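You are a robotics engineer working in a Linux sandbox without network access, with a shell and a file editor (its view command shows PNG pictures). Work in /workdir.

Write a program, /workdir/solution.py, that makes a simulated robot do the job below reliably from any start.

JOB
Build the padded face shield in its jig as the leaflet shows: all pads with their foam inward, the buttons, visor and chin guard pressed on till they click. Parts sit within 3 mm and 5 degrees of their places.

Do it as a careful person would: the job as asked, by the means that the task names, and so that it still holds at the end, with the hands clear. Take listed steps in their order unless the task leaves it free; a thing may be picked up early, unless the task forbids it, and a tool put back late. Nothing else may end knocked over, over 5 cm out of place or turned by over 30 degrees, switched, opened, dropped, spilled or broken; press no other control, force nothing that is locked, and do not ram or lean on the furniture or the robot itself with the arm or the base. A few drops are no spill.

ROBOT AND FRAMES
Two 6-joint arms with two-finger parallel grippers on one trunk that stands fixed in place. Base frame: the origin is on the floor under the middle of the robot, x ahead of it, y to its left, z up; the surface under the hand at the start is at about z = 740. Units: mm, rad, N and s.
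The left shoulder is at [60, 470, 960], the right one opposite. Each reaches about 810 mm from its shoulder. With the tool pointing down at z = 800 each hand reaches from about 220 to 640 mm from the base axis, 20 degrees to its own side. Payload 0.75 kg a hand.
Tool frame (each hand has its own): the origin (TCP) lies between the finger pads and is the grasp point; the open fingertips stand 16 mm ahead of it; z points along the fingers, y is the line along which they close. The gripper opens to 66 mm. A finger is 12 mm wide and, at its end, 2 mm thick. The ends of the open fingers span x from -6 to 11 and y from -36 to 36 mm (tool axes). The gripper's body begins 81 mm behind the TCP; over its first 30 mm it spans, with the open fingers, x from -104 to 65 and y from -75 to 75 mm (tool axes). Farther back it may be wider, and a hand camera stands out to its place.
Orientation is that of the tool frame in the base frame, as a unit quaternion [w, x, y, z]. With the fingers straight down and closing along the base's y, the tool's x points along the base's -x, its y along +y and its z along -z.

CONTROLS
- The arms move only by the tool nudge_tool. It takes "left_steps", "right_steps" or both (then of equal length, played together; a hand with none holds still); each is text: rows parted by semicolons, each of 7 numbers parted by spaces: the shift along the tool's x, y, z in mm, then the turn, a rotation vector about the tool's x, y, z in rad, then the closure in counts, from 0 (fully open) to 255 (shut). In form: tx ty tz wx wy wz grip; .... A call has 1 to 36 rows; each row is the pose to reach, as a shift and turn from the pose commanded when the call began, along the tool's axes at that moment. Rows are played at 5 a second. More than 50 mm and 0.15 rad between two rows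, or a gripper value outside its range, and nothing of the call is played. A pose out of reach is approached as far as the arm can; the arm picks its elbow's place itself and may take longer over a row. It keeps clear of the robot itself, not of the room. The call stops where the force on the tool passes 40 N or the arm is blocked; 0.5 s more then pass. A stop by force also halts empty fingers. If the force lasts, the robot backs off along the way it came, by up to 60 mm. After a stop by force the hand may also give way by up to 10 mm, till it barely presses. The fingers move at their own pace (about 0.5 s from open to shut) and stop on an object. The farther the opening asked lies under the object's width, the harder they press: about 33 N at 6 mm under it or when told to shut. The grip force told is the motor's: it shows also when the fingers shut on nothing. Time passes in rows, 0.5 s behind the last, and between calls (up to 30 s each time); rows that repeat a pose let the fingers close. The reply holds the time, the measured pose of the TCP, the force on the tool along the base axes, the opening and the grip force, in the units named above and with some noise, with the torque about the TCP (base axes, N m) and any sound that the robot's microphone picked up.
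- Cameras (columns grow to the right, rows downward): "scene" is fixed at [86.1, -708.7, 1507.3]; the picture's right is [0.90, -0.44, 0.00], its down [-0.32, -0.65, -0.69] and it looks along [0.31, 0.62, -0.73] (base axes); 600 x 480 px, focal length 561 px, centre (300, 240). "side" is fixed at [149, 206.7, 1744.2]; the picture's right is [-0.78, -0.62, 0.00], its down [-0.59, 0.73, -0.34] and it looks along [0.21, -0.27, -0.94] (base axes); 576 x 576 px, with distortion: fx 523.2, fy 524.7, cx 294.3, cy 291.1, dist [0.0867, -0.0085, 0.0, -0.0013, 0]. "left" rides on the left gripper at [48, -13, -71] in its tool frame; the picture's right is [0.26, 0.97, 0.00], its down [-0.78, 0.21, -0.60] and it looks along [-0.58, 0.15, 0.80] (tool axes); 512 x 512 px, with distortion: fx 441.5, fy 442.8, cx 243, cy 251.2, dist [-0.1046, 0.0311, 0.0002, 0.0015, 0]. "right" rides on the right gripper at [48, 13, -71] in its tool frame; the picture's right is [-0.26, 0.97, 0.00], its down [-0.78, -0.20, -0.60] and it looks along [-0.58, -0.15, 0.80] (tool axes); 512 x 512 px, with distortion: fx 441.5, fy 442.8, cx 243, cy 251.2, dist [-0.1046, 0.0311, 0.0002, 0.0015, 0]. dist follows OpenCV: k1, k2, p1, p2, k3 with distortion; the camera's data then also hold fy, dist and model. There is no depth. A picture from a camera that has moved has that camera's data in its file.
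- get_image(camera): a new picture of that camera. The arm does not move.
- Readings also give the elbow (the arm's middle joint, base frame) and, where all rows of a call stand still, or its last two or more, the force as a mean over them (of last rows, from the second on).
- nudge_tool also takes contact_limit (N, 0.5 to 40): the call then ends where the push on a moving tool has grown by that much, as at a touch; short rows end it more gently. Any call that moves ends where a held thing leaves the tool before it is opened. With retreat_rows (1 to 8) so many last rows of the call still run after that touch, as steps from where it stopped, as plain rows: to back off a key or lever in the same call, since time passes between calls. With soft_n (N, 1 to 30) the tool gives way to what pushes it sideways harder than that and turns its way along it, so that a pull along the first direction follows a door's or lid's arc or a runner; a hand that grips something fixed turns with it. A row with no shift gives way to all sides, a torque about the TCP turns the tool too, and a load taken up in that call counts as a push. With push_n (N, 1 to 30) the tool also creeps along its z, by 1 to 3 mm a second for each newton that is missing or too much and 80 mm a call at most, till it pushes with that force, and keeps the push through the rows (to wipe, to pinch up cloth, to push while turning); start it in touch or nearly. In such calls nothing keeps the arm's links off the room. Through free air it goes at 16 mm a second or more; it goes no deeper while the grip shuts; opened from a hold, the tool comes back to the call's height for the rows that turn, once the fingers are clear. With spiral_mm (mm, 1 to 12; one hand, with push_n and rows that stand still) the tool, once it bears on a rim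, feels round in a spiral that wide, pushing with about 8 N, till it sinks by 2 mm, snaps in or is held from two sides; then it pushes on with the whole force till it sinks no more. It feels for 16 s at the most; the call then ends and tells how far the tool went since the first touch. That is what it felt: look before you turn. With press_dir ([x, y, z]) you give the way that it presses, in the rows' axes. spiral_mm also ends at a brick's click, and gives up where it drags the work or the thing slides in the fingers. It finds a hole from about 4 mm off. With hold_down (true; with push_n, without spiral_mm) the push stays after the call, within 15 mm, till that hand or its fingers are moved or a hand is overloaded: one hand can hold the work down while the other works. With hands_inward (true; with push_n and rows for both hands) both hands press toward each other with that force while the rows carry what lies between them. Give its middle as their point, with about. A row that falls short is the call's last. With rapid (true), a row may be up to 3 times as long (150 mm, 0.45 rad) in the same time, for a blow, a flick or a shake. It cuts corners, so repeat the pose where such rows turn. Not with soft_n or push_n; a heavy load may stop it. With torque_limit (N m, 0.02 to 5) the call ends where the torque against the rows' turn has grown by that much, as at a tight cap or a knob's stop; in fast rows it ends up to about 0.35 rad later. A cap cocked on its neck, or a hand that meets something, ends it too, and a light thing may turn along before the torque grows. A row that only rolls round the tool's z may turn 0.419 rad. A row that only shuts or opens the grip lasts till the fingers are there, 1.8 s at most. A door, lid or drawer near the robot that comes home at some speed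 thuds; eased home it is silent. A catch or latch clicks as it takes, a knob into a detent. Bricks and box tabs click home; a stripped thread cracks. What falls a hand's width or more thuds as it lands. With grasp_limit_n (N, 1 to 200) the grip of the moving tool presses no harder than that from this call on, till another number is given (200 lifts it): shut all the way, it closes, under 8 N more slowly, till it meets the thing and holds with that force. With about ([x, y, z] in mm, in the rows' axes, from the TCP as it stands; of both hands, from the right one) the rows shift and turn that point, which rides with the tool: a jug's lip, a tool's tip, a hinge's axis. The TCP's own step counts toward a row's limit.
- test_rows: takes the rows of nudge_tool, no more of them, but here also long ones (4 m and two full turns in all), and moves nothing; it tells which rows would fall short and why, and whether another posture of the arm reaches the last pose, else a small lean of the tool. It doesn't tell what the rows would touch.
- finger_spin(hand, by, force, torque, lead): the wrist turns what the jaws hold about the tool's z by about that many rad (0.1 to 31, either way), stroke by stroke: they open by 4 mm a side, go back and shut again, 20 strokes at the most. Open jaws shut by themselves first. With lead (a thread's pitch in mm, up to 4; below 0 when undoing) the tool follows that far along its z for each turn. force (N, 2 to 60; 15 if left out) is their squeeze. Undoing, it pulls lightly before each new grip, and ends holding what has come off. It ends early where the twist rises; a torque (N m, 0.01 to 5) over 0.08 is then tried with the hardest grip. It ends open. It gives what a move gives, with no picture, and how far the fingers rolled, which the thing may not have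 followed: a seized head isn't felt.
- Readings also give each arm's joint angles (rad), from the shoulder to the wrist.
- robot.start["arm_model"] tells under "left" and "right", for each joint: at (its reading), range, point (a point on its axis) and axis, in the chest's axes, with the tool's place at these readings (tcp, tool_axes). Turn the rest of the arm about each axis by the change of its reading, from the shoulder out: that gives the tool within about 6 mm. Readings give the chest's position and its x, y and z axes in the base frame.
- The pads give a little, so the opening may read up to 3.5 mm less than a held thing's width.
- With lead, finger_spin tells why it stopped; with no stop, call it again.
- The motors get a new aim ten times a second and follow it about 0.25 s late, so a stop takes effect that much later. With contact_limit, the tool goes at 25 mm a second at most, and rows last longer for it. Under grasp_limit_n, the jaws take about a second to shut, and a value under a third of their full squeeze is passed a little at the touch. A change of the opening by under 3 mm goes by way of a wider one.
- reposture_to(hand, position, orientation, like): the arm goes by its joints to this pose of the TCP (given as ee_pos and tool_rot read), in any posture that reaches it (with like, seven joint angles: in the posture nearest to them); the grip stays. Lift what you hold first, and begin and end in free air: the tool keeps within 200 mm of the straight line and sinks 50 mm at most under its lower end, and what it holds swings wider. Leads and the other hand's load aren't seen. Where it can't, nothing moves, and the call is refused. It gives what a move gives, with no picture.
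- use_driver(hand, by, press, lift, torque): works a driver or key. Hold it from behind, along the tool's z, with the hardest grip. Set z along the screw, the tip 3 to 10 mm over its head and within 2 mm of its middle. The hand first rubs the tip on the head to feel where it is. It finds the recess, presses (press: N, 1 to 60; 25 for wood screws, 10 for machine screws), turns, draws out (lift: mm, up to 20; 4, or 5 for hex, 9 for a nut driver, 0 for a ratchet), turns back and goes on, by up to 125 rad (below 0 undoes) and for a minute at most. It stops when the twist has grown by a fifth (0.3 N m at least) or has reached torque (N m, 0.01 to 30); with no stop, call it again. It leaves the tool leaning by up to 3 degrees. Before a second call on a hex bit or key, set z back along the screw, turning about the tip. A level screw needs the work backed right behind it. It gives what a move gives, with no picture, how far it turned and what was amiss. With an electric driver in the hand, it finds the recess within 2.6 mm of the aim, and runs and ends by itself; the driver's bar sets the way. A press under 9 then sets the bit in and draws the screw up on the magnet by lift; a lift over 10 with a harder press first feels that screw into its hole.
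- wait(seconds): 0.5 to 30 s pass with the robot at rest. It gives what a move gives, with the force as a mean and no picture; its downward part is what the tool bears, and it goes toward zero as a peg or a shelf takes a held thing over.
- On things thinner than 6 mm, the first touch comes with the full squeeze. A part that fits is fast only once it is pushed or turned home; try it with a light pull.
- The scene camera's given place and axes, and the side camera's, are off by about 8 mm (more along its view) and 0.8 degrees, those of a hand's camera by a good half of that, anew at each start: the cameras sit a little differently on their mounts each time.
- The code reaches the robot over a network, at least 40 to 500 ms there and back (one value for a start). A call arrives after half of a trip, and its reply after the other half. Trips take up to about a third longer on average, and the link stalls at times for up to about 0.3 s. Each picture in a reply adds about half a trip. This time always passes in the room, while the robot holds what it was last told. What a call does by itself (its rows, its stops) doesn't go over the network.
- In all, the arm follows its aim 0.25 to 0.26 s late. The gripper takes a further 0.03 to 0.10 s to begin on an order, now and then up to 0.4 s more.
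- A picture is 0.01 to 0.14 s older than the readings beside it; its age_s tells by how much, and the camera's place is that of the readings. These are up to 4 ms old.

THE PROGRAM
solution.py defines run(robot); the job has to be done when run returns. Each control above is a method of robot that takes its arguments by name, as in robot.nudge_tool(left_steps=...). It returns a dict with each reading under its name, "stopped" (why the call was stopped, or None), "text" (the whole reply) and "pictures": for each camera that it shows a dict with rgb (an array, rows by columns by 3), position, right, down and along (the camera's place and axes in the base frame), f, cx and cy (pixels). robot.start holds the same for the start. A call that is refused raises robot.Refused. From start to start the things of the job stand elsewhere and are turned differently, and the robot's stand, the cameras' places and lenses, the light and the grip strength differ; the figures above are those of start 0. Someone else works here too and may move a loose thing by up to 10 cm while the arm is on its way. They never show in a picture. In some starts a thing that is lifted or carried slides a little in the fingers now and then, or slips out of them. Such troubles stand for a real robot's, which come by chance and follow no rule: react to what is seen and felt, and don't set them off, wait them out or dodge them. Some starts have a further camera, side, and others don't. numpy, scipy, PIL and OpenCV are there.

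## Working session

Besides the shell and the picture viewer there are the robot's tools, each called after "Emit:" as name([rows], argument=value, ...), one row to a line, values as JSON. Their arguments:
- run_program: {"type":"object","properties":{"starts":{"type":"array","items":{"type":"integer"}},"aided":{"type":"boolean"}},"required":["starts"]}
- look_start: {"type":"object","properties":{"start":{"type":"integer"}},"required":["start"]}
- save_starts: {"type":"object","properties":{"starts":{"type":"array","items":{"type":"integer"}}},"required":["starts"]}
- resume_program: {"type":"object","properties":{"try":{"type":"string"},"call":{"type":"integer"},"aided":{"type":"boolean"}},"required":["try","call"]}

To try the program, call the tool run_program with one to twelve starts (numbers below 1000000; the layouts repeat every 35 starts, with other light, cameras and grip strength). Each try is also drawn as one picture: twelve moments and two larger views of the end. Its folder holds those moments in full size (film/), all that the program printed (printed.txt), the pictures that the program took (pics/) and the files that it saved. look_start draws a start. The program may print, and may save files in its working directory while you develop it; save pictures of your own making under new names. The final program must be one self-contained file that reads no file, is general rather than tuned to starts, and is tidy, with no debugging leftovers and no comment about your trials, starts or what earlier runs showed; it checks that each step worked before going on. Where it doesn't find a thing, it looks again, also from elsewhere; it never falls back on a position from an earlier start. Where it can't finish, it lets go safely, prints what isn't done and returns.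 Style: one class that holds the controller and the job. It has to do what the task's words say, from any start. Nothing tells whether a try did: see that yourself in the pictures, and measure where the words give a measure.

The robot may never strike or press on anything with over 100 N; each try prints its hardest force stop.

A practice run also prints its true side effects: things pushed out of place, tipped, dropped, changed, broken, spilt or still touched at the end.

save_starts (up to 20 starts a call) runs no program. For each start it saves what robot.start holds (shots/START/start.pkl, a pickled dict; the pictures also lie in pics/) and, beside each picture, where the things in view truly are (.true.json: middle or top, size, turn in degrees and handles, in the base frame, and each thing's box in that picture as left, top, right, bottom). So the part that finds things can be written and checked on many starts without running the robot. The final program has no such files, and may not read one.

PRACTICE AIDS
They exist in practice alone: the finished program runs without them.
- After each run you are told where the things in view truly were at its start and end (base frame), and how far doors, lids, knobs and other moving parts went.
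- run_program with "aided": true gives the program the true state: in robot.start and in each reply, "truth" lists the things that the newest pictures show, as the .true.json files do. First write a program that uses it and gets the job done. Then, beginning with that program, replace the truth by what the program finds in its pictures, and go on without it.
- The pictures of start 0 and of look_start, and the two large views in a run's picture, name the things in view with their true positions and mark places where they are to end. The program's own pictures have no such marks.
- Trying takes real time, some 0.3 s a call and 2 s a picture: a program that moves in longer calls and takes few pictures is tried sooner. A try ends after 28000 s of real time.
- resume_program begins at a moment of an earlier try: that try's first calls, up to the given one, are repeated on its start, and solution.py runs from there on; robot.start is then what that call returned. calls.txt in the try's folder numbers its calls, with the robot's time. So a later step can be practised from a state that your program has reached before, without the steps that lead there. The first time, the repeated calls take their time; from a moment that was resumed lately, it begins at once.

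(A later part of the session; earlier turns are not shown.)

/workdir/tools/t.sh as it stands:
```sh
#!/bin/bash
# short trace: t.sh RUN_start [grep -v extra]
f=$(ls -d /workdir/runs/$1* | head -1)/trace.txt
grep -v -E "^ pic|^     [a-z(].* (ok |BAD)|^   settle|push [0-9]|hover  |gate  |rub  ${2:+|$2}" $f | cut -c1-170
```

Emit:
run_program(starts=[193,194,197,199,200,203,205,206,209,187,202,208], aided=false)

```text
start 193: the program ran to its end; ended at 1152 s after 834 calls; force stops 0; side effects: none; picture: runs/048_start193/film.png
truly, at the start (base frame, mm): shield frame middle [281.0, 289.0, 753.0], turned 47.0 degrees; back strap middle [496.0, 320.0, 747.0], turned 112.0 degrees; wide pad middle [241.0, 95.0, 749.0], turned -50.0 degrees; wide pad middle [283.0, -366.0, 749.0], turned 61.0 degrees; wide pad middle [344.0, -436.0, 749.0], turned -1.0 degrees; wide pad middle [403.0, -277.0, 749.0], turned -173.0 degrees; temple pad middle [473.0, -111.0, 749.0], turned 36.0 degrees; temple pad middle [541.0, -162.0, 749.0], turned 84.0 degrees; strap button middle [428.0, -140.0, 746.0], turned 71.0 degrees; strap button middle [241.0, -86.0, 746.0], turned -110.0 degrees; shield visor middle [541.0, -283.0, 820.0], turned 41.0 degrees; chin guard middle [281.0, -285.0, 747.0], turned 178.0 degrees; leaflet middle [695.0, 39.0, 873.0], turned -84.0 degrees; clip packet middle [360.0, -530.0, 751.0], turned -95.0 degrees; pad packet middle [460.0, -590.0, 751.0], turned -95.0 degrees; ear saver bundle middle [270.0, -580.0, 750.0], turned -86.0 degrees
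truly, at the end (base frame, mm): shield frame middle [425.0, 29.0, 761.0], turned -91.0 degrees; back strap middle [326.0, 30.0, 763.0], turned -91.0 degrees; wide pad middle [461.0, -19.0, 759.0], turned -136.0 degrees; wide pad middle [482.0, 28.0, 759.0], turned -91.0 degrees; wide pad middle [309.0, 30.0, 763.0], turned 89.0 degrees; wide pad middle [462.0, 76.0, 759.0], turned -46.0 degrees; temple pad middle [416.0, 96.0, 759.0], turned -1.0 degrees; temple pad middle [413.0, -38.0, 759.0], turned 179.0 degrees; strap button middle [343.0, 102.0, 775.0], turned -38.0 degrees; strap button middle [342.0, -42.0, 775.0], turned -3.0 degrees; shield visor middle [480.0, 28.0, 831.0], turned -91.0 degrees; chin guard middle [499.0, 28.0, 911.0], turned -91.0 degrees; clip packet middle [360.0, -530.0, 751.0], turned -95.0 degrees; ear saver bundle middle [270.0, -580.0, 750.0], turned -86.0 degrees; elastic roll middle [360.0, -630.0, 750.0], turned -90.0 degrees; pad packet middle [460.0, -590.0, 751.0], turned -95.0 degrees
calls 834 pics 189 cpu 201 setbacks 2 stuck 1 The face shield is built.

start 194: the program ran to its end; ended at 1761 s after 1212 calls; force stops 0; side effects: none; picture: runs/048_start194/film.png
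truly, at the start (base frame, mm): shield frame middle [393.0, 309.0, 753.0], turned -168.0 degrees; back strap middle [593.0, 391.0, 747.0], turned -78.0 degrees; wide pad middle [431.0, -86.0, 749.0], turned 39.0 degrees; wide pad middle [354.0, -203.0, 749.0], turned 68.0 degrees; wide pad middle [486.0, -375.0, 749.0], turned 41.0 degrees; wide pad middle [326.0, -52.0, 749.0], turned -115.0 degrees; temple pad middle [588.0, -322.0, 749.0], turned 79.0 degrees; temple pad middle [502.0, -117.0, 749.0], turned -90.0 degrees; strap button middle [322.0, -111.0, 746.0], turned 40.0 degrees; strap button middle [319.0, 22.0, 746.0], turned 13.0 degrees; shield visor middle [678.0, -248.0, 820.0], turned 1.0 degrees; chin guard middle [664.0, -125.0, 747.0], turned -178.0 degrees
truly, at the end (base frame, mm): shield frame middle [526.0, 80.0, 761.0], turned -89.0 degrees; back strap middle [427.0, 79.0, 763.0], turned -89.0 degrees; wide pad middle [563.0, 33.0, 759.0], turned -134.0 degrees; wide pad middle [562.0, 128.0, 759.0], turned -44.0 degrees; wide pad middle [411.0, 79.0, 763.0], turned 91.0 degrees; wide pad middle [582.0, 81.0, 759.0], turned -89.0 degrees; temple pad middle [516.0, 13.0, 759.0], turned -179.0 degrees; temple pad middle [515.0, 147.0, 759.0], turned 1.0 degrees; strap button middle [444.0, 7.0, 775.0], turned 119.0 degrees; strap button middle [443.0, 151.0, 775.0], turned 53.0 degrees; shield visor middle [580.0, 81.0, 831.0], turned -90.0 degrees; chin guard middle [600.0, 81.0, 911.0], turned -90.0 degrees; ear saver bundle middle [370.0, -530.0, 750.0], turned -86.0 degrees; clip packet middle [460.0, -480.0, 751.0], turned -95.0 degrees; elastic roll middle [460.0, -580.0, 750.0], turned -90.0 degrees; pad packet middle [560.0,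 -540.0, 751.0], turned -95.0 degrees
calls 1212 pics 254 cpu 259 setbacks 3 stuck 2 The face shield is built.

start 197: the program ran to its end; ended at 1583 s after 1039 calls; force stops 0; side effects: none; picture: runs/048_start197/film.png
truly, at the start (base frame, mm): shield frame middle [328.0, 387.0, 753.0], turned -146.0 degrees; back strap middle [552.0, 382.0, 747.0], turned -100.0 degrees; wide pad middle [249.0, 8.0, 749.0], turned -92.0 degrees; wide pad middle [247.0, -410.0, 749.0], turned 6.0 degrees; wide pad middle [247.0, -161.0, 749.0], turned 147.0 degrees; wide pad middle [473.0, -313.0, 749.0], turned -77.0 degrees; temple pad middle [460.0, -77.0, 749.0], turned -149.0 degrees; temple pad middle [552.0, -57.0, 749.0], turned -35.0 degrees; strap button middle [250.0, -64.0, 746.0], turned 102.0 degrees; strap button middle [558.0, 131.0, 746.0], turned 13.0 degrees; shield visor middle [426.0, -213.0, 820.0], turned 163.0 degrees; chin guard middle [293.0, -302.0, 747.0], turned -94.0 degrees
truly, at the end (base frame, mm): shield frame middle [425.0, 81.0, 761.0], turned -90.0 degrees; back strap middle [326.0, 80.0, 763.0], turned -90.0 degrees; wide pad middle [482.0, 81.0, 759.0], turned -90.0 degrees; wide pad middle [463.0, 34.0, 759.0], turned -135.0 degrees; wide pad middle [462.0, 128.0, 759.0], turned -45.0 degrees; wide pad middle [309.0, 81.0, 763.0], turned 90.0 degrees; temple pad middle [415.0, 148.0, 759.0], turned 0.0 degrees; temple pad middle [415.0, 14.0, 759.0], turned -180.0 degrees; strap button middle [343.0, 8.0, 775.0], turned 42.0 degrees; strap button middle [343.0, 152.0, 775.0], turned 168.0 degrees; shield visor middle [480.0, 81.0, 831.0], turned -89.0 degrees; chin guard middle [499.0, 81.0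, 911.0], turned -89.0 degrees; clip packet middle [360.0, -480.0, 751.0], turned -95.0 degrees; ear saver bundle middle [270.0, -530.0, 750.0], turned -86.0 degrees; elastic roll middle [360.0, -580.0, 750.0], turned -90.0 degrees; pad packet middle [460.0, -540.0, 751.0], turned -95.0 degrees
calls 1039 pics 226 cpu 245 setbacks 2 stuck 4 The face shield is built.

start 199: the program ran to its end; ended at 1295 s after 956 calls; force stops 0; side effects: none; picture: runs/048_start199/film.png
truly, at the start (base frame, mm): shield frame middle [382.0, 398.0, 753.0], turned 179.0 degrees; back strap middle [670.0, 380.0, 747.0], turned 104.0 degrees; wide pad middle [334.0, -78.0, 749.0], turned -51.0 degrees; wide pad middle [616.0, -335.0, 749.0], turned -91.0 degrees; wide pad middle [440.0, -123.0, 749.0], turned -7.0 degrees; wide pad middle [429.0, -365.0, 749.0], turned -115.0 degrees; temple pad middle [514.0, -151.0, 749.0], turned 156.0 degrees; temple pad middle [386.0, -417.0, 749.0], turned 77.0 degrees; strap button middle [531.0, 301.0, 746.0], turned -27.0 degrees; strap button middle [347.0, 100.0, 746.0], turned -20.0 degrees; shield visor middle [640.0, -57.0, 820.0], turned -153.0 degrees; chin guard middle [398.0, -267.0, 747.0], turned 160.0 degrees
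truly, at the end (base frame, mm): shield frame middle [525.0, 80.0, 761.0], turned -90.0 degrees; back strap middle [427.0, 80.0, 763.0], turned -90.0 degrees; wide pad middle [582.0, 81.0, 759.0], turned -90.0 degrees; wide pad middle [410.0, 81.0, 763.0], turned 90.0 degrees; wide pad middle [563.0, 127.0, 759.0], turned -45.0 degrees; wide pad middle [562.0, 33.0, 759.0], turned -135.0 degrees; temple pad middle [515.0, 147.0, 759.0], turned 0.0 degrees; temple pad middle [514.0, 13.0, 759.0], turned 180.0 degrees; strap button middle [442.0, 9.0, 775.0], turned 50.0 degrees; strap button middle [443.0, 153.0, 775.0], turned 11.0 degrees; shield visor middle [580.0, 80.0, 831.0], turned -90.0 degrees; chin guard middle [599.0, 80.0, 911.0], turned -90.0 degrees; ear saver bundle middle [370.0, -530.0, 750.0], turned -86.0 degrees; clip packet middle [460.0, -480.0, 751.0], turned -95.0 degrees; elastic roll middle [460.0, -580.0, 750.0], turned -90.0 degrees; pad packet middle [560.0, -540.0, 751.0], turned -95.0 degrees
calls 956 pics 205 cpu 225 setbacks 0 stuck 2 The face shield is built.

start 200: the program ran to its end; ended at 1145 s after 867 calls; force stops 0; side effects: none; picture: runs/048_start200/film.png
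truly, at the start (base frame, mm): shield frame middle [344.0, 281.0, 753.0], turned -135.0 degrees; back strap middle [572.0, 188.0, 747.0], turned -89.0 degrees; wide pad middle [261.0, -210.0, 749.0], turned 170.0 degrees; wide pad middle [410.0, -209.0, 749.0], turned -153.0 degrees; wide pad middle [443.0, -420.0, 749.0], turned 93.0 degrees; wide pad middle [306.0, -452.0, 749.0], turned -19.0 degrees; temple pad middle [437.0, -263.0, 749.0], turned 144.0 degrees; temple pad middle [621.0, -255.0, 749.0], turned -138.0 degrees; strap button middle [235.0, 89.0, 746.0], turned 22.0 degrees; strap button middle [331.0, -163.0, 746.0], turned 145.0 degrees; shield visor middle [568.0, -128.0, 820.0], turned 97.0 degrees; chin guard middle [440.0, -340.0, 747.0], turned 15.0 degrees; clip packet middle [360.0, -580.0, 751.0], turned -95.0 degrees
truly, at the end (base frame, mm): shield frame middle [426.0, -21.0, 761.0], turned -90.0 degrees; back strap middle [327.0, -20.0, 763.0], turned -91.0 degrees; wide pad middle [462.0, -69.0, 759.0], turned -135.0 degrees; wide pad middle [463.0, 26.0, 759.0], turned -45.0 degrees; wide pad middle [482.0, -21.0, 759.0], turned -90.0 degrees; wide pad middle [310.0, -21.0, 763.0], turned 89.0 degrees; temple pad middle [416.0, 46.0, 759.0], turned 0.0 degrees; temple pad middle [415.0, -88.0, 759.0], turned 180.0 degrees; strap button middle [343.0, -92.0, 775.0], turned 121.0 degrees; strap button middle [344.0, 52.0, 775.0], turned 63.0 degrees; shield visor middle [480.0, -21.0, 831.0], turned -90.0 degrees; chin guard middle [500.0, -21.0, 911.0], turned -90.0 degrees; clip packet middle [360.0, -580.0, 751.0], turned -95.0 degrees; ear saver bundle middle [270.0, -630.0, 750.0], turned -86.0 degrees; elastic roll middle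 [360.0, -680.0, 750.0], turned -90.0 degrees; pad packet middle [460.0, -640.0, 751.0], turned -95.0 degrees
calls 867 pics 188 cpu 180 setbacks 2 stuck 6 The face shield is built.

start 203: the program ran to its end; ended at 1294 s after 919 calls; force stops 0; side effects: none; picture: runs/048_start203/film.png
truly, at the start (base frame, mm): shield frame middle [430.0, 192.0, 753.0], turned -174.0 degrees; back strap middle [580.0, 134.0, 747.0], turned 85.0 degrees; wide pad middle [439.0, -566.0, 749.0], turned 17.0 degrees; wide pad middle [294.0, -308.0, 749.0], turned -165.0 degrees; wide pad middle [410.0, -314.0, 749.0], turned 25.0 degrees; wide pad middle [469.0, -367.0, 749.0], turned -151.0 degrees; temple pad middle [657.0, -100.0, 749.0], turned -28.0 degrees; temple pad middle [270.0, -227.0, 749.0], turned 78.0 degrees; strap button middle [360.0, -280.0, 746.0], turned -57.0 degrees; strap button middle [256.0, -56.0, 746.0], turned 162.0 degrees; shield visor middle [590.0, -251.0, 820.0], turned -110.0 degrees; chin guard middle [721.0, -443.0, 747.0], turned -32.0 degrees
truly, at the end (base frame, mm): shield frame middle [475.0, -71.0, 761.0], turned -90.0 degrees; back strap middle [376.0, -70.0, 763.0], turned -90.0 degrees; wide pad middle [511.0, -119.0, 759.0], turned -135.0 degrees; wide pad middle [511.0, -23.0, 759.0], turned -45.0 degrees; wide pad middle [531.0, -71.0, 759.0], turned -90.0 degrees; wide pad middle [359.0, -71.0, 763.0], turned 90.0 degrees; temple pad middle [463.0, -138.0, 759.0], turned 180.0 degrees; temple pad middle [464.0, -4.0, 759.0], turned 0.0 degrees; strap button middle [392.0, -143.0, 775.0], turned -40.0 degrees; strap button middle [392.0, 1.0, 775.0], turned -138.0 degrees; shield visor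 middle [529.0, -70.0, 832.0], turned -90.0 degrees; chin guard middle [548.0, -70.0, 912.0], turned -90.0 degrees; clip packet middle [410.0, -630.0, 751.0], turned -95.0 degrees; ear saver bundle middle [320.0, -680.0, 750.0], turned -86.0 degrees; elastic roll middle [410.0, -730.0, 750.0], turned -90.0 degrees; pad packet middle [510.0, -690.0, 751.0], turned -95.0 degrees
calls 919 pics 198 cpu 213 setbacks 1 stuck 1 The face shield is built.

start 205: the program ran to its end; ended at 1506 s after 851 calls; force stops 0; side effects: none; picture: runs/048_start205/film.png
truly, at the start (base frame, mm): shield frame middle [403.0, 293.0, 753.0], turned 93.0 degrees; back strap middle [611.0, 282.0, 747.0], turned -80.0 degrees; wide pad middle [598.0, -387.0, 749.0], turned 116.0 degrees; wide pad middle [293.0, 5.0, 749.0], turned -20.0 degrees; wide pad middle [292.0, -487.0, 749.0], turned 25.0 degrees; wide pad middle [310.0, -214.0, 749.0], turned 80.0 degrees; temple pad middle [284.0, -137.0, 749.0], turned 27.0 degrees; temple pad middle [643.0, -146.0, 749.0], turned -157.0 degrees; strap button middle [359.0, 134.0, 746.0], turned 89.0 degrees; strap button middle [473.0, -378.0, 746.0], turned 172.0 degrees; shield visor middle [497.0, -264.0, 820.0], turned 144.0 degrees; chin guard middle [414.0, -470.0, 747.0], turned 43.0 degrees; clip packet middle [410.0, -580.0, 751.0], turned -95.0 degrees
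truly, at the end (base frame, mm): shield frame middle [476.0, -19.0, 761.0], turned -89.0 degrees; back strap middle [377.0, -20.0, 763.0], turned -89.0 degrees; wide pad middle [360.0, -20.0, 763.0], turned 91.0 degrees; wide pad middle [513.0, 28.0, 759.0], turned -44.0 degrees; wide pad middle [513.0, -66.0, 759.0], turned -134.0 degrees; wide pad middle [533.0, -18.0, 759.0], turned -89.0 degrees; temple pad middle [465.0, 48.0, 759.0], turned 1.0 degrees; temple pad middle [467.0, -86.0, 759.0], turned -179.0 degrees; strap button middle [393.0, 52.0, 775.0], turned 132.0 degrees; strap button middle [394.0, -92.0, 775.0], turned 94.0 degrees; shield visor middle [531.0, -19.0, 831.0], turned -89.0 degrees; chin guard middle [550.0, -18.0, 911.0], turned -89.0 degrees; clip packet middle [410.0, -580.0, 751.0], turned -95.0 degrees; ear saver bundle middle [320.0, -630.0, 750.0], turned -86.0 degrees; elastic roll middle [410.0, -680.0, 750.0], turned -90.0 degrees; pad packet middle [510.0, -640.0, 751.0], turned -95.0 degrees
calls 851 pics 201 cpu 211 setbacks 1 stuck 2 The face shield is built.

start 206: the program ran to its end; ended at 1033 s after 756 calls; force stops 0; side effects: none; picture: runs/048_start206/film.png
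truly, at the start (base frame, mm): shield frame middle [425.0, 214.0, 753.0], turned 105.0 degrees; back strap middle [596.0, 283.0, 747.0], turned 106.0 degrees; wide pad middle [294.0, -232.0, 749.0], turned 51.0 degrees; wide pad middle [264.0, -557.0, 749.0], turned 132.0 degrees; wide pad middle [438.0, -381.0, 749.0], turned -75.0 degrees; wide pad middle [367.0, -338.0, 749.0], turned 64.0 degrees; temple pad middle [391.0, -487.0, 749.0], turned -77.0 degrees; temple pad middle [348.0, -219.0, 749.0], turned 122.0 degrees; strap button middle [257.0, -298.0, 746.0], turned 139.0 degrees; strap button middle [303.0, -83.0, 746.0], turned -84.0 degrees; shield visor middle [635.0, -200.0, 820.0], turned 79.0 degrees; chin guard middle [455.0, -250.0, 747.0], turned 4.0 degrees; clip packet middle [410.0, -630.0, 751.0], turned -95.0 degrees; ear saver bundle middle [320.0, -680.0, 750.0], turned -86.0 degrees; pad packet middle [510.0, -690.0, 751.0], turned -95.0 degrees; elastic roll middle [410.0, -730.0, 750.0], turned -90.0 degrees
truly, at the end (base frame, mm): shield frame middle [476.0, -70.0, 761.0], turned -90.0 degrees; back strap middle [378.0, -70.0, 763.0], turned -90.0 degrees; wide pad middle [532.0, -70.0, 759.0], turned -90.0 degrees; wide pad middle [361.0, -70.0, 763.0], turned 90.0 degrees; wide pad middle [512.0, -117.0, 759.0], turned -135.0 degrees; wide pad middle [512.0, -22.0, 759.0], turned -45.0 degrees; temple pad middle [465.0, -137.0, 759.0], turned 180.0 degrees; temple pad middle [465.0, -3.0, 759.0], turned 0.0 degrees; strap button middle [393.0, -142.0, 775.0], turned 174.0 degrees; strap button middle [394.0, 2.0, 775.0], turned -117.0 degrees; shield visor middle [530.0, -70.0, 831.0], turned -90.0 degrees; chin guard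 middle [550.0, -70.0, 911.0], turned -90.0 degrees; clip packet middle [410.0, -630.0, 751.0], turned -95.0 degrees; ear saver bundle middle [320.0, -680.0, 750.0], turned -86.0 degrees; elastic roll middle [410.0, -730.0, 750.0], turned -90.0 degrees; pad packet middle [510.0, -690.0, 751.0], turned -95.0 degrees
calls 756 pics 167 cpu 168 setbacks 0 stuck 0 The face shield is built.

start 209: the program ran to its end; ended at 220 s after 145 calls; force stops 0; side effects: none; picture: runs/048_start209/film.png
truly, at the start (base frame, mm): shield frame middle [442.0, 212.0, 753.0], turned -3.0 degrees; back strap middle [620.0, 119.0, 747.0], turned -83.0 degrees; wide pad middle [596.0, -240.0, 749.0], turned -90.0 degrees; wide pad middle [411.0, -523.0, 749.0], turned 167.0 degrees; wide pad middle [312.0, -416.0, 749.0], turned -178.0 degrees; wide pad middle [502.0, -247.0, 749.0], turned 73.0 degrees; temple pad middle [313.0, -486.0, 749.0], turned 55.0 degrees; temple pad middle [447.0, -477.0, 749.0], turned -176.0 degrees; strap button middle [314.0, -22.0, 746.0], turned 99.0 degrees; strap button middle [264.0, -69.0, 746.0], turned 47.0 degrees; shield visor middle [678.0, -453.0, 820.0], turned -49.0 degrees; chin guard middle [462.0, -331.0, 747.0], turned -175.0 degrees; clip packet middle [410.0, -630.0, 751.0], turned -95.0 degrees; ear saver bundle middle [320.0, -680.0, 750.0], turned -86.0 degrees
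truly, at the end (base frame, mm): shield frame middle [475.0, -71.0, 761.0], turned -90.0 degrees; back strap middle [664.0, 75.0, 747.0], turned -81.0 degrees; wide pad middle [596.0, -240.0, 749.0], turned -90.0 degrees; wide pad middle [411.0, -523.0, 749.0], turned 167.0 degrees; wide pad middle [312.0, -416.0, 749.0], turned -178.0 degrees; wide pad middle [502.0, -247.0, 749.0], turned 73.0 degrees; temple pad middle [313.0, -486.0, 749.0], turned 55.0 degrees; temple pad middle [447.0, -477.0, 749.0], turned -176.0 degrees; strap button middle [314.0, -22.0, 746.0], turned 99.0 degrees; strap button middle [264.0, -69.0, 746.0], turned 47.0 degrees; shield visor middle [678.0, -453.0, 820.0], turned -49.0 degrees; chin guard middle [462.0, -331.0, 747.0], turned -175.0 degrees; clip packet middle [410.0, -630.0, 751.0], turned -95.0 degrees; ear saver bundle middle [320.0, -680.0, 750.0], turned -86.0 degrees
calls 145 pics 31 cpu 54 setbacks 8 stuck 0 Not done: fit the strap, fit the button, fit the button, fit the wide pad, fit the wide pad, fit the wide pad, fit the wide pad, fit the temple pad, f

start 187: the program ran to its end; ended at 1088 s after 745 calls; force stops 0; side effects: none; picture: runs/048_start187/film.png
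truly, at the start (base frame, mm): shield frame middle [376.0, 287.0, 753.0], turned 56.0 degrees; back strap middle [586.0, 279.0, 747.0], turned 72.0 degrees; wide pad middle [399.0, -258.0, 749.0], turned -107.0 degrees; wide pad middle [590.0, -391.0, 749.0], turned 176.0 degrees; wide pad middle [233.0, -408.0, 749.0], turned -164.0 degrees; wide pad middle [294.0, -320.0, 749.0], turned 145.0 degrees; temple pad middle [258.0, -146.0, 749.0], turned 6.0 degrees; temple pad middle [273.0, -104.0, 749.0], turned -115.0 degrees; strap button middle [599.0, -48.0, 746.0], turned -150.0 degrees; strap button middle [292.0, -271.0, 746.0], turned -28.0 degrees; shield visor middle [530.0, -237.0, 820.0], turned 147.0 degrees; chin guard middle [452.0, -358.0, 747.0], turned -2.0 degrees; clip packet middle [360.0, -580.0, 751.0], turned -95.0 degrees; pad packet middle [460.0, -640.0, 751.0], turned -95.0 degrees
truly, at the end (base frame, mm): shield frame middle [426.0, -21.0, 761.0], turned -90.0 degrees; back strap middle [327.0, -20.0, 763.0], turned -90.0 degrees; wide pad middle [462.0, -69.0, 759.0], turned -135.0 degrees; wide pad middle [482.0, -20.0, 759.0], turned -90.0 degrees; wide pad middle [310.0, -20.0, 763.0], turned 90.0 degrees; wide pad middle [462.0, 27.0, 759.0], turned -45.0 degrees; temple pad middle [415.0, 47.0, 759.0], turned 0.0 degrees; temple pad middle [414.0, -88.0, 759.0], turned 180.0 degrees; strap button middle [343.0, -92.0, 775.0], turned 170.0 degrees; strap button middle [343.0, 52.0, 775.0], turned -146.0 degrees; shield visor middle [480.0, -21.0, 831.0], turned -90.0 degrees; chin guard middle [500.0, -21.0, 911.0], turned -90.0 degrees; clip packet middle [360.0, -580.0, 751.0], turned -95.0 degrees; ear saver bundle middle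 [270.0, -630.0, 750.0], turned -86.0 degrees; elastic roll middle [360.0, -680.0, 750.0], turned -90.0 degrees; pad packet middle [460.0, -640.0, 751.0], turned -95.0 degrees
calls 745 pics 172 cpu 196 setbacks 2 stuck 1 The face shield is built.

start 202: the program ran to its end; ended at 1343 s after 1003 calls; force stops 0; side effects: none; picture: runs/048_start202/film.png
truly, at the start (base frame, mm): shield frame middle [482.0, 261.0, 753.0], turned 6.0 degrees; back strap middle [487.0, 93.0, 747.0], turned 175.0 degrees; wide pad middle [413.0, -545.0, 749.0], turned 82.0 degrees; wide pad middle [364.0, -309.0, 749.0], turned -79.0 degrees; wide pad middle [563.0, -268.0, 749.0], turned 32.0 degrees; wide pad middle [503.0, -517.0, 749.0], turned 146.0 degrees; temple pad middle [623.0, -296.0, 749.0], turned 173.0 degrees; temple pad middle [545.0, -318.0, 749.0], turned 90.0 degrees; strap button middle [312.0, -8.0, 746.0], turned -63.0 degrees; strap button middle [368.0, 87.0, 746.0], turned -143.0 degrees; shield visor middle [630.0, -407.0, 820.0], turned 7.0 degrees; chin guard middle [463.0, -271.0, 747.0], turned -97.0 degrees; clip packet middle [460.0, -630.0, 751.0], turned -95.0 degrees
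truly, at the end (base frame, mm): shield frame middle [526.0, -70.0, 761.0], turned -90.0 degrees; back strap middle [427.0, -70.0, 763.0], turned -90.0 degrees; wide pad middle [563.0, -117.0, 759.0], turned -135.0 degrees; wide pad middle [582.0, -70.0, 759.0], turned -90.0 degrees; wide pad middle [563.0, -23.0, 759.0], turned -45.0 degrees; wide pad middle [410.0, -69.0, 763.0], turned 90.0 degrees; temple pad middle [516.0, -137.0, 759.0], turned 180.0 degrees; temple pad middle [516.0, -3.0, 759.0], turned 0.0 degrees; strap button middle [443.0, 2.0, 775.0], turned -154.0 degrees; strap button middle [443.0, -142.0, 775.0], turned -36.0 degrees; shield visor middle [580.0, -70.0, 831.0], turned -90.0 degrees; chin guard middle [600.0, -70.0, 911.0], turned -90.0 degrees; clip packet middle [460.0, -630.0, 751.0], turned -95.0 degrees; ear saver bundle middle [370.0, -680.0, 750.0], turned -86.0 degrees; elastic roll middle [460.0, -730.0, 750.0], turned -90.0 degrees
calls 1003 pics 211 cpu 209 setbacks 1 stuck 8 The face shield is built.

start 208: the program ran to its end; ended at 1254 s after 864 calls; force stops 0; side effects: none; picture: runs/048_start208/film.png
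truly, at the start (base frame, mm): shield frame middle [279.0, 355.0, 753.0], turned -175.0 degrees; back strap middle [503.0, 382.0, 747.0], turned -109.0 degrees; wide pad middle [277.0, -361.0, 749.0], turned -105.0 degrees; wide pad middle [304.0, -199.0, 749.0], turned -64.0 degrees; wide pad middle [205.0, -347.0, 749.0], turned 144.0 degrees; wide pad middle [219.0, -176.0, 749.0], turned -150.0 degrees; temple pad middle [517.0, 60.0, 749.0], turned 3.0 degrees; temple pad middle [386.0, -145.0, 749.0], turned 53.0 degrees; strap button middle [418.0, 320.0, 746.0], turned -22.0 degrees; strap button middle [326.0, -139.0, 746.0], turned -112.0 degrees; shield visor middle [533.0, -102.0, 820.0], turned -161.0 degrees; chin guard middle [410.0, -345.0, 747.0], turned 128.0 degrees; leaflet middle [693.0, 202.0, 873.0], turned -94.0 degrees
truly, at the end (base frame, mm): shield frame middle [375.0, 130.0, 761.0], turned -89.0 degrees; back strap middle [276.0, 130.0, 763.0], turned -89.0 degrees; wide pad middle [412.0, 83.0, 759.0], turned -134.0 degrees; wide pad middle [432.0, 130.0, 759.0], turned -89.0 degrees; wide pad middle [411.0, 178.0, 759.0], turned -44.0 degrees; wide pad middle [259.0, 130.0, 763.0], turned 91.0 degrees; temple pad middle [365.0, 197.0, 759.0], turned 1.0 degrees; temple pad middle [365.0, 63.0, 759.0], turned -179.0 degrees; strap button middle [292.0, 202.0, 775.0], turned -41.0 degrees; strap button middle [293.0, 58.0, 775.0], turned 129.0 degrees; shield visor middle [430.0, 131.0, 831.0], turned -89.0 degrees; chin guard middle [449.0, 131.0, 911.0], turned -89.0 degrees; clip packet middle [310.0, -430.0, 751.0], turned -95.0 degrees; elastic roll middle [310.0, -530.0, 750.0], turned -90.0 degrees; ear saver bundle middle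 [220.0, -480.0, 750.0], turned -86.0 degrees; pad packet middle [410.0, -490.0, 751.0], turned -95.0 degrees
calls 864 pics 191 cpu 209 setbacks 2 stuck 1 The face shield is built.
```

```bash
cd /workdir; tools/t.sh 048_start209; echo; tools/t.sh 048_start203 | tail -32; grep -h "Setback" runs/048_start*/trace.txt | sort | uniq -c
```

```text
   #7 new jig (468.3 -62.3 740.0 | 0.0 -0.0 yaw -0.6)
   #7 new button (256.5 -74.2 740.0 | 0.0 -0.0 yaw 40.0)
   #7 new button (306.6 -26.6 740.0 | 0.0 -0.0 yaw -9.2)
   #7 new wide pad (490.4 -251.9 740.0 | 0.0 -0.0 yaw -106.2)
   #7 new wide pad (593.9 -245.9 740.0 | 0.0 -0.0 yaw 89.9)
   #18 new frame (437.2 195.3 740.0 | 0.0 -0.0 yaw 84.9)
   #21 new strap (634.6 119.2 740.0 | 0.0 -0.0 yaw 6.0)
   #37 new wide pad (307.0 -420.3 740.0 | 0.0 -0.0 yaw 1.2)
   #37 new wide pad (403.0 -529.1 740.0 | 0.0 -0.0 yaw -13.6)
   #37 new temple pad (441.8 -483.3 740.0 | 0.0 -0.0 yaw 3.9)
   #37 new temple pad (303.3 -483.7 740.0 | 0.0 -0.0 yaw -125.2)
   #40 new visor (697.2 -436.6 740.0 | 0.0 -0.0 yaw 40.4)
   #46 new chin guard (458.7 -344.6 740.0 | 0.0 -0.0 yaw -85.3)
   #52 ===== frame left cost 3.0 w 3.3 lean 21 cant 0 skew 0 [445. 247.]
   #62 picked [ 1.9  0.  -2.5] gap 2.3
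      lineup   #64 (-18.9 266.2 22.5 | -0.0 0.0 yaw 86.0) doubt 1.78 sdz 1.6 F [ 0.4 -0.6 -7.7] gap 2.3
      pressed  #88 (0.2 -1.5 0.8 | -0.5 -0.6 yaw -0.2) doubt 0.59 sdz 0.5 F [ 2.4 -4.   9.3] gap 2.3
      end2     #93 (-1.0 -0.8 0.3 | -0.2 -0.1 yaw -0.3) doubt 0.19 sdz 0.2
   #93 frame misfit 0.64 (-1.0 -0.8 0.3 | -0.2 -0.1 yaw -0.3) 
   #98 ===== strap left cost 3.9 w 3.2 lean 35 cant 0 skew 0 [615. 114.]
   #102 refind strap left False 
Setback: the strap is not where it was.
   #104 frame misfit 0.61 (-1.0 -0.7 0.3 | -0.2 -0.1 yaw -0.2) 
   #107 refind strap left False 
   #107 forget strap [614.77 114.35]
   #107 new strap (679.9 72.7 740.0 | 0.0 -0.0 yaw 8.8)
Setback: things are not where they were.
   #109 frame misfit 0.62 (-1.0 -0.7 0.3 | -0.2 -0.1 yaw -0.3) 
   #112 stopover inf strap False
Setback: the strap cannot be reached.
   #114 frame misfit 0.55 (-0.8 -0.7 0.2 | -0.2 0.1 yaw -0.2) 
   #119 stopover inf strap False
Setback: the strap cannot be reached.
   #121 frame misfit 0.58 (-0.9 -0.7 -0.1 | -0.0 0.2 yaw -0.3) 
   #124 stopover inf strap False
Setback: the strap cannot be reached.
   #126 frame misfit 0.58 (-0.9 -0.7 -0.1 | -0.0 0.2 yaw -0.3) 
   #129 stopover inf strap False
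Setback: the strap cannot be reached.
   #131 frame misfit 0.60 (-0.9 -0.7 -0.1 | -0.1 0.3 yaw -0.3) 
   #136 stopover inf strap False
Setback: the strap cannot be reached.
   #138 frame misfit 0.61 (-0.9 -0.7 -0.1 | -0.1 0.3 yaw -0.3) 
   #141 stopover inf strap False
Setback: the strap cannot be reached.
Not done: fit the strap, fit the button, fit the button, fit the wide pad, fit the wide pad, fit the wide pad, fit the wide pad, fit the temple pad, fit the temple pad, f

   #728 frame misfit 0.42 (0.4 0.4 -0.1 | 0.1 0.1 yaw -0.3) 
   #735 ===== temple pad right cost 1.5 w 18.0 lean 0 cant 0 skew 0 [ 461. -141.]
   #744 picked [-0.4 -0.  -2.4] gap 17.4
      pressed  #750 (-0.8 0.4 0.7 | -0.1 0.2 yaw 0.2) doubt 0.90 sdz 0.9 F [0.1 0.3 0.7] gap 17.4
   #755 refind temple pad left None 
      end3     #758 (-0.4 -0.3 -0.5 | -3.5 0.2 yaw 0.3) doubt 0.20 sdz 0.3
   #758 INSPECT
   #774 refind wide pad left None 
      end3     #778 (72.3 71.2 0.4 | -1.0 0.5 yaw 90.3) doubt 0.12 sdz 0.2
   #778 inspected, pics 7 open visor
   #778 frame misfit 0.41 (-0.5 0.7 0.1 | 0.1 0.2 yaw 0.1) 
   #782 ===== visor right cost 2.7 w 1.5 lean 28 cant 0 skew -0 [ 341. -430.]
   #792 picked [ 1.1  0.  -1.5] gap 0.7
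      lineup   #794 (-232.5 -337.8 16.8 | -0.1 -0.9 yaw 122.8) doubt 1.00 sdz 0.8 F [ 0.8  0.4 -8.1] gap 0.7
   #821 nudge_tool None ['heard: snap']
      pressed  #821 (-0.2 -0.0 0.6 | 0.1 0.4 yaw 0.1) doubt 0.83 sdz 0.6 F [-8.  -5.9  3.8] gap 0.7
   #825 frame misfit 0.22 (0.1 -0.1 0.0 | -0.0 0.0 yaw -0.1) 
   #830 stopover 5.1 chin guard [ 541. -430.]
   #830 ===== chin guard right cost 2.3 w 7.7 lean 21 cant 0 skew 0 [ 720. -445.]
   #841 picked [0.  0.  1.8] gap 6.7
   #857 frame misfit 0.20 (0.1 -0.1 0.0 | 0.0 0.1 yaw -0.1) 
   #860 ===== chin guard right cost 2.8 w 7.7 lean 28 cant 0 skew -0 [ 550. -429.]
   #872 picked [ 1.   0.  -2.3] gap 6.7
      lineup   #874 (-18.6 -356.5 -133.0 | -0.7 0.2 yaw -179.6) doubt 1.75 sdz 1.5 F [17.6  4.6 -6.8] gap 6.7
   #893 nudge_tool None ['heard: snap, pop']
      pressed  #893 (0.1 -0.9 2.5 | 0.3 0.6 yaw -0.2) doubt 0.52 sdz 0.5 F [20.3 11.4 -0.3] gap 6.7
   #897 INSPECT
   #909 inspected, pics 4 open None
   #910 refind frame left None 
      end3     #913 (-1.1 -0.6 -0.2 | -0.0 0.2 yaw -0.0) doubt 0.09 sdz 0.1
   #913 is_centred True misfit 0.48 (-1.1 -0.6 -0.2 | -0.0 0.2 yaw -0.0)
The face shield is built.
      1 Setback: the chin guard is not where it was.
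      6 Setback: the strap cannot be reached.
      3 Setback: the strap is not where it was.
      3 Setback: the temple pad is not home.
      1 Setback: the temple pad is not where it was.
      1 Setback: the wide pad is held amiss.
      2 Setback: the wide pad is not home.
      1 Setback: the wide pad is not where it was.
      6 Setback: things are not where they were.
```

View /workdir/runs/048_start209/film.png

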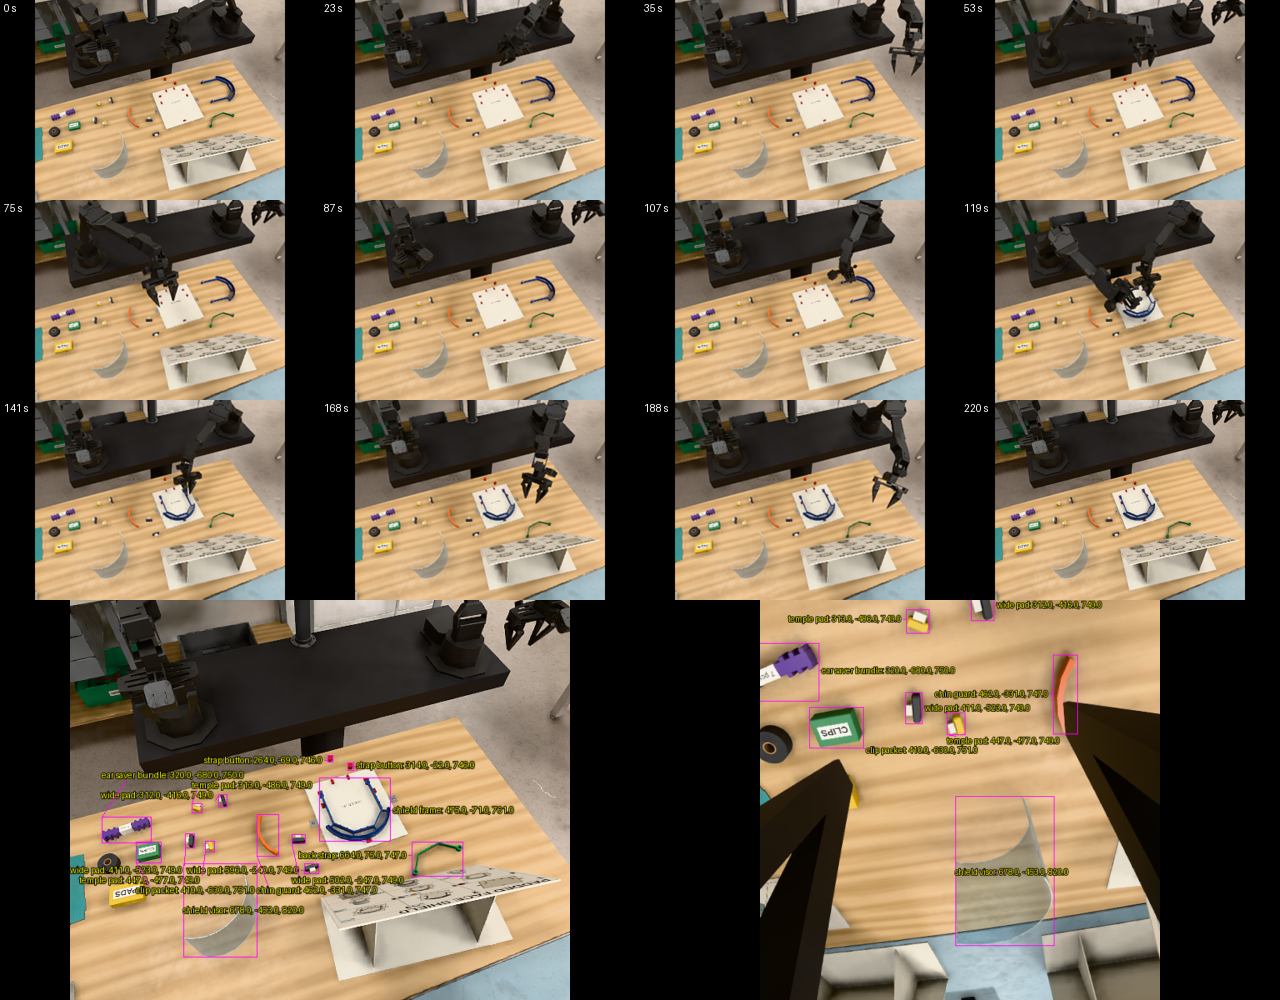

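```bash
cd /workdir; cat src/h_plan.py; cat src/h_survey.py | sed -n 74,120p
```

```text
    # ------------------------------------------------------------ choosing hand and grip

    def grip_costs(self, arm, thing, place, taking):
        """How awkward it is to take or leave a part at this place, with each of its grips.

        Gives the costs, infinite for what cannot be done, and the tool's poses in the part's frame.
        """
        grips = thing.kind.grips
        cloud = self.obstacles(arm, without=thing, arms=False)
        cloud = np.vstack([cloud, carry(place, thing.solid.cloud)])
        openings = grips.opening if taking else grips.width + RELEASES[0] - 1
        tools = grips.tools if taking else grips.tools[:grips.square]
        joints, costs = self.postures(arm, raised(place @ tools, APPROACH))
        costs = costs.max(0)
        costs[grips.square:] += grips.skew_cost
        ground = carry(place, thing.solid.hull.corners)[:, 2].min()
        costs[carry(place @ tools, FINGER_END)[..., 2].min(-1) < ground + 0.5] = np.inf
        for opening in np.unique(openings):
            some = np.isfinite(costs) & (openings == opening)
            if some.any():
                rooms = self.room(arm, joints[:, some].reshape(-1, 6), opening, cloud)
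                fingers, bulk = (room.reshape(len(APPROACH), -1).min(0) for room in rooms)
                costs[some] += np.where((fingers > 0.5) & (bulk > 4),
                                        2 / (fingers + 1e-9) + (12 / (bulk + 1e-9)) ** 2, np.inf)
        return costs.min(0) + grips.cost / 2, tools[costs.argmin(0), np.arange(len(openings))]

    def effort(self, thing, place, taking):
        """The cost of the best hand and grip at this place; high but finite where there is none."""
        return min(HOPELESS, *(self.grip_costs(arm, thing, place, taking)[0].min() for arm in self.arms))

    def plan(self, thing, start, end):
        """The best way to carry a part from one pose to another in one grip."""
        grips, plans = thing.kind.grips, []
        for arm in self.arms:
            taking, taken = self.grip_costs(arm, thing, start, True)
            leaving, left = self.grip_costs(arm, thing, end, False)
            best = np.argmin(taking + leaving + self.setbacks * self.chance.random(len(taking)))
            plans.append(Record(cost=(taking + leaving)[best], arm=arm, taken=taken[best],
                                held=grips.tools[0, best], width=grips.width[best],
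                                opening=grips.opening[best],
                                spin=left[best] @ inverse(grips.tools[0, best])))
        return min(plans, key=lambda plan: plan.cost)

    def destination(self, name, seat=None):
        """Where a part of this name, or the one in this seat, is to lie in the end."""
        if name == "jig":
            return self.where(self.named("jig")[0])
        seat = seat or next(seat for seat in self.seats if seat.name == name)
        return self.destination(seat.base) @ seat.place

    def best_cant(self, thing, seat):
        """The least cant with which a hand can put the part in its seat at ease."""
        return min(seat.cants, key=lambda cant: 15 * tilt(cant) + self.effort(
            thing, self.destination(seat.name, seat) @ cant, False))

    @contextlib.contextmanager
    def supposing(self, thing, place):
        """Plans are made meanwhile as if a loose thing stood at this place."""
        kept, thing.place = thing.place, place @ inverse(twist(self.state[thing.slot]))
        yield
        thing.place = kept

    def free_places(self, thing, rest=np.eye(4)):
        """Poses on the bare table where a part may be set down so, and how far other things are."""
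        cells, bare = MAP[:, :, 0], np.pad(self.tops[1:-1, 1:-1] == TABLE, 1)
        spots = cells[::2, ::2][bare[::2, ::2] & (cells[::2, ::2, 0] < 660)]
        places = flat(*spots.T[..., None], np.arange(12) * np.pi / 6).reshape(-1, 4, 4)
        places = places @ pose(-carry(rest, thing.solid.middles).mean(0) * (1, 1, 0))
        others = [carry(self.where(other), other.solid.cloud) for other in self.things
                  if other is not thing] + [carry(self.destination("jig"), PLATE_GRID)]
        points = carry(places, thinned(carry(rest, thing.solid.cloud) * (1, 1, 0), 15))[..., :2]
        edge, gap = (cKDTree(thinned(cloud[:, :2], 5)).query(points)[0].min(1)
                     for cloud in (cells[~bare], np.vstack(others)))
        free = (edge > 29) & (gap > 29)
        return places[free], gap[free]

    def stopover(self, thing, end, penalty=None):
        """The best place to set a part down and take it anew on its way, and what that costs."""
        start, grips, (places, gaps) = self.where(thing), thing.kind.grips, self.free_places(thing)
        totals = (0.002 * norm(places[:, None, :3, 3] - [start[:3, 3], end[:3, 3]]).sum(1)
                  + (20 if penalty else 2) * np.maximum(1 - gaps / 200, 0) ** 2)
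        for place, taking in ((start, True), (end, False)):
            legs = []
            for arm in self.arms:
                costs = self.grip_costs(arm, thing, place, taking)[0]
                some = np.argsort(costs)[:10]
                tools = places[:, None, None] @ grips.tools[:grips.square:2, some]
                costs = self.postures(arm, tools)[1] + costs[some] + grips.cost[some] / 2
                legs.append(costs.min((1, 2)))
            totals = totals + np.min(legs, 0)
        options = []
        for _ in range(40):
            if len(options) < 6 and np.isfinite(totals).any():
                place = places[np.argmin(totals)]
                totals[norm((places - place)[:, :2, ::3] * (80, 1)).max(1) < 50] = np.inf
                cost = self.plan(thing, start, place).cost + self.plan(thing, place, end).cost
                if np.isfinite(cost):
                    options.append((cost + (penalty(place) if penalty else 0), place))
        return min(options, key=lambda option: option[0], default=(np.inf, None))

    def clearing(self, thing, seat):
        """A move that has to come before this step, as a part and its new place, or None.

        The visor is tall. On the table it may bar the way to a part or a seat, and on the frame
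        it may bar the way to the chin guard.
        """
        visor, guards = self.named("visor")[0], self.named("chin guard")
        if visor.base or thing is visor and not guards:
            return None
        wanted, seated = guards[0] if thing is visor else thing, self.destination("visor")

        def effort(visor_place, place=self.where(wanted)):
            with self.supposing(visor, visor_place):
                return self.effort(wanted, place, True) + (
                    0 if thing is visor else self.effort(thing, self.over(seat), False))

        bearable = effort(shift(0, 0, 0)) + AWKWARD / 2
        if thing is visor and effort(seated) < bearable:
            return None
        if effort(self.where(visor)) > bearable:
            mover, place = visor, self.stopover(visor, seated, effort)[1]
        elif thing is visor:
            mover, place = wanted, self.stopover(wanted, self.destination(wanted.name),
                                                 lambda place: effort(seated, place))[1]
        else:
            return None
        return (mover, place) if place is not None and mover.stopovers < MOST_STOPOVERS else None
        return self.arms[int(target[1] < 0)]

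    def missing(self):
        return [name for name, kind in self.kinds.items() if len(self.named(name)) < kind.count]

    def search(self, names):
        """Follows its leads, and looks the table over, till all things of these names are found."""
        near = next((self.leads[name] for name in names if name in self.leads), RASTER.mean(0))
        spots = list(RASTER[np.argsort(norm(RASTER - near))])
        for view in itertools.count():
            wanted = [name for name in self.missing() if name in names]
            if not (wanted and spots):
                return
            leads = [name for name in wanted if name in self.leads]
            target = self.leads.pop(leads[0]) if leads and view % 4 < 3 else spots.pop(0)
            self.overlook(self.nearer_arm(target), target, 360)

    def search_seat(self, seat):
        """Looks whether a part that was lost over its seat has landed in it."""
        thing, seen = self.new_thing(seat.name, seat.place, ASTRAY), 0
        thing.base = seat.on
        for arm in 2 * self.arms:
            if self.watch(arm, thing, seat.on):
                self.look(arm, seat.on)
                seen += bool(self.track(arm, thing, tries=24, share=0.75))
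        if seen < 3:
            self.forget(thing)

    def survey(self):
        """Finds the jig, learns on it how both arms are off, and finds the parts."""
        for arm in self.arms:
            if not arm.stations:
                self.find_mount(arm)
                self.reset_aim(arm)
        self.search(["jig"])
        require(self.named("jig"), "the jig is not found")
        middle = self.middle(self.named("jig")[0])
        for arm, spots in zip(self.arms, (QUARTERS[4:], QUARTERS[:4])):
            for target, distance in [(middle, 380), (middle, 280)] + [(spot, 380) for spot in spots]:
                self.overlook(arm, target, distance)
        self.search(self.kinds)
        self.surveyed = True
```

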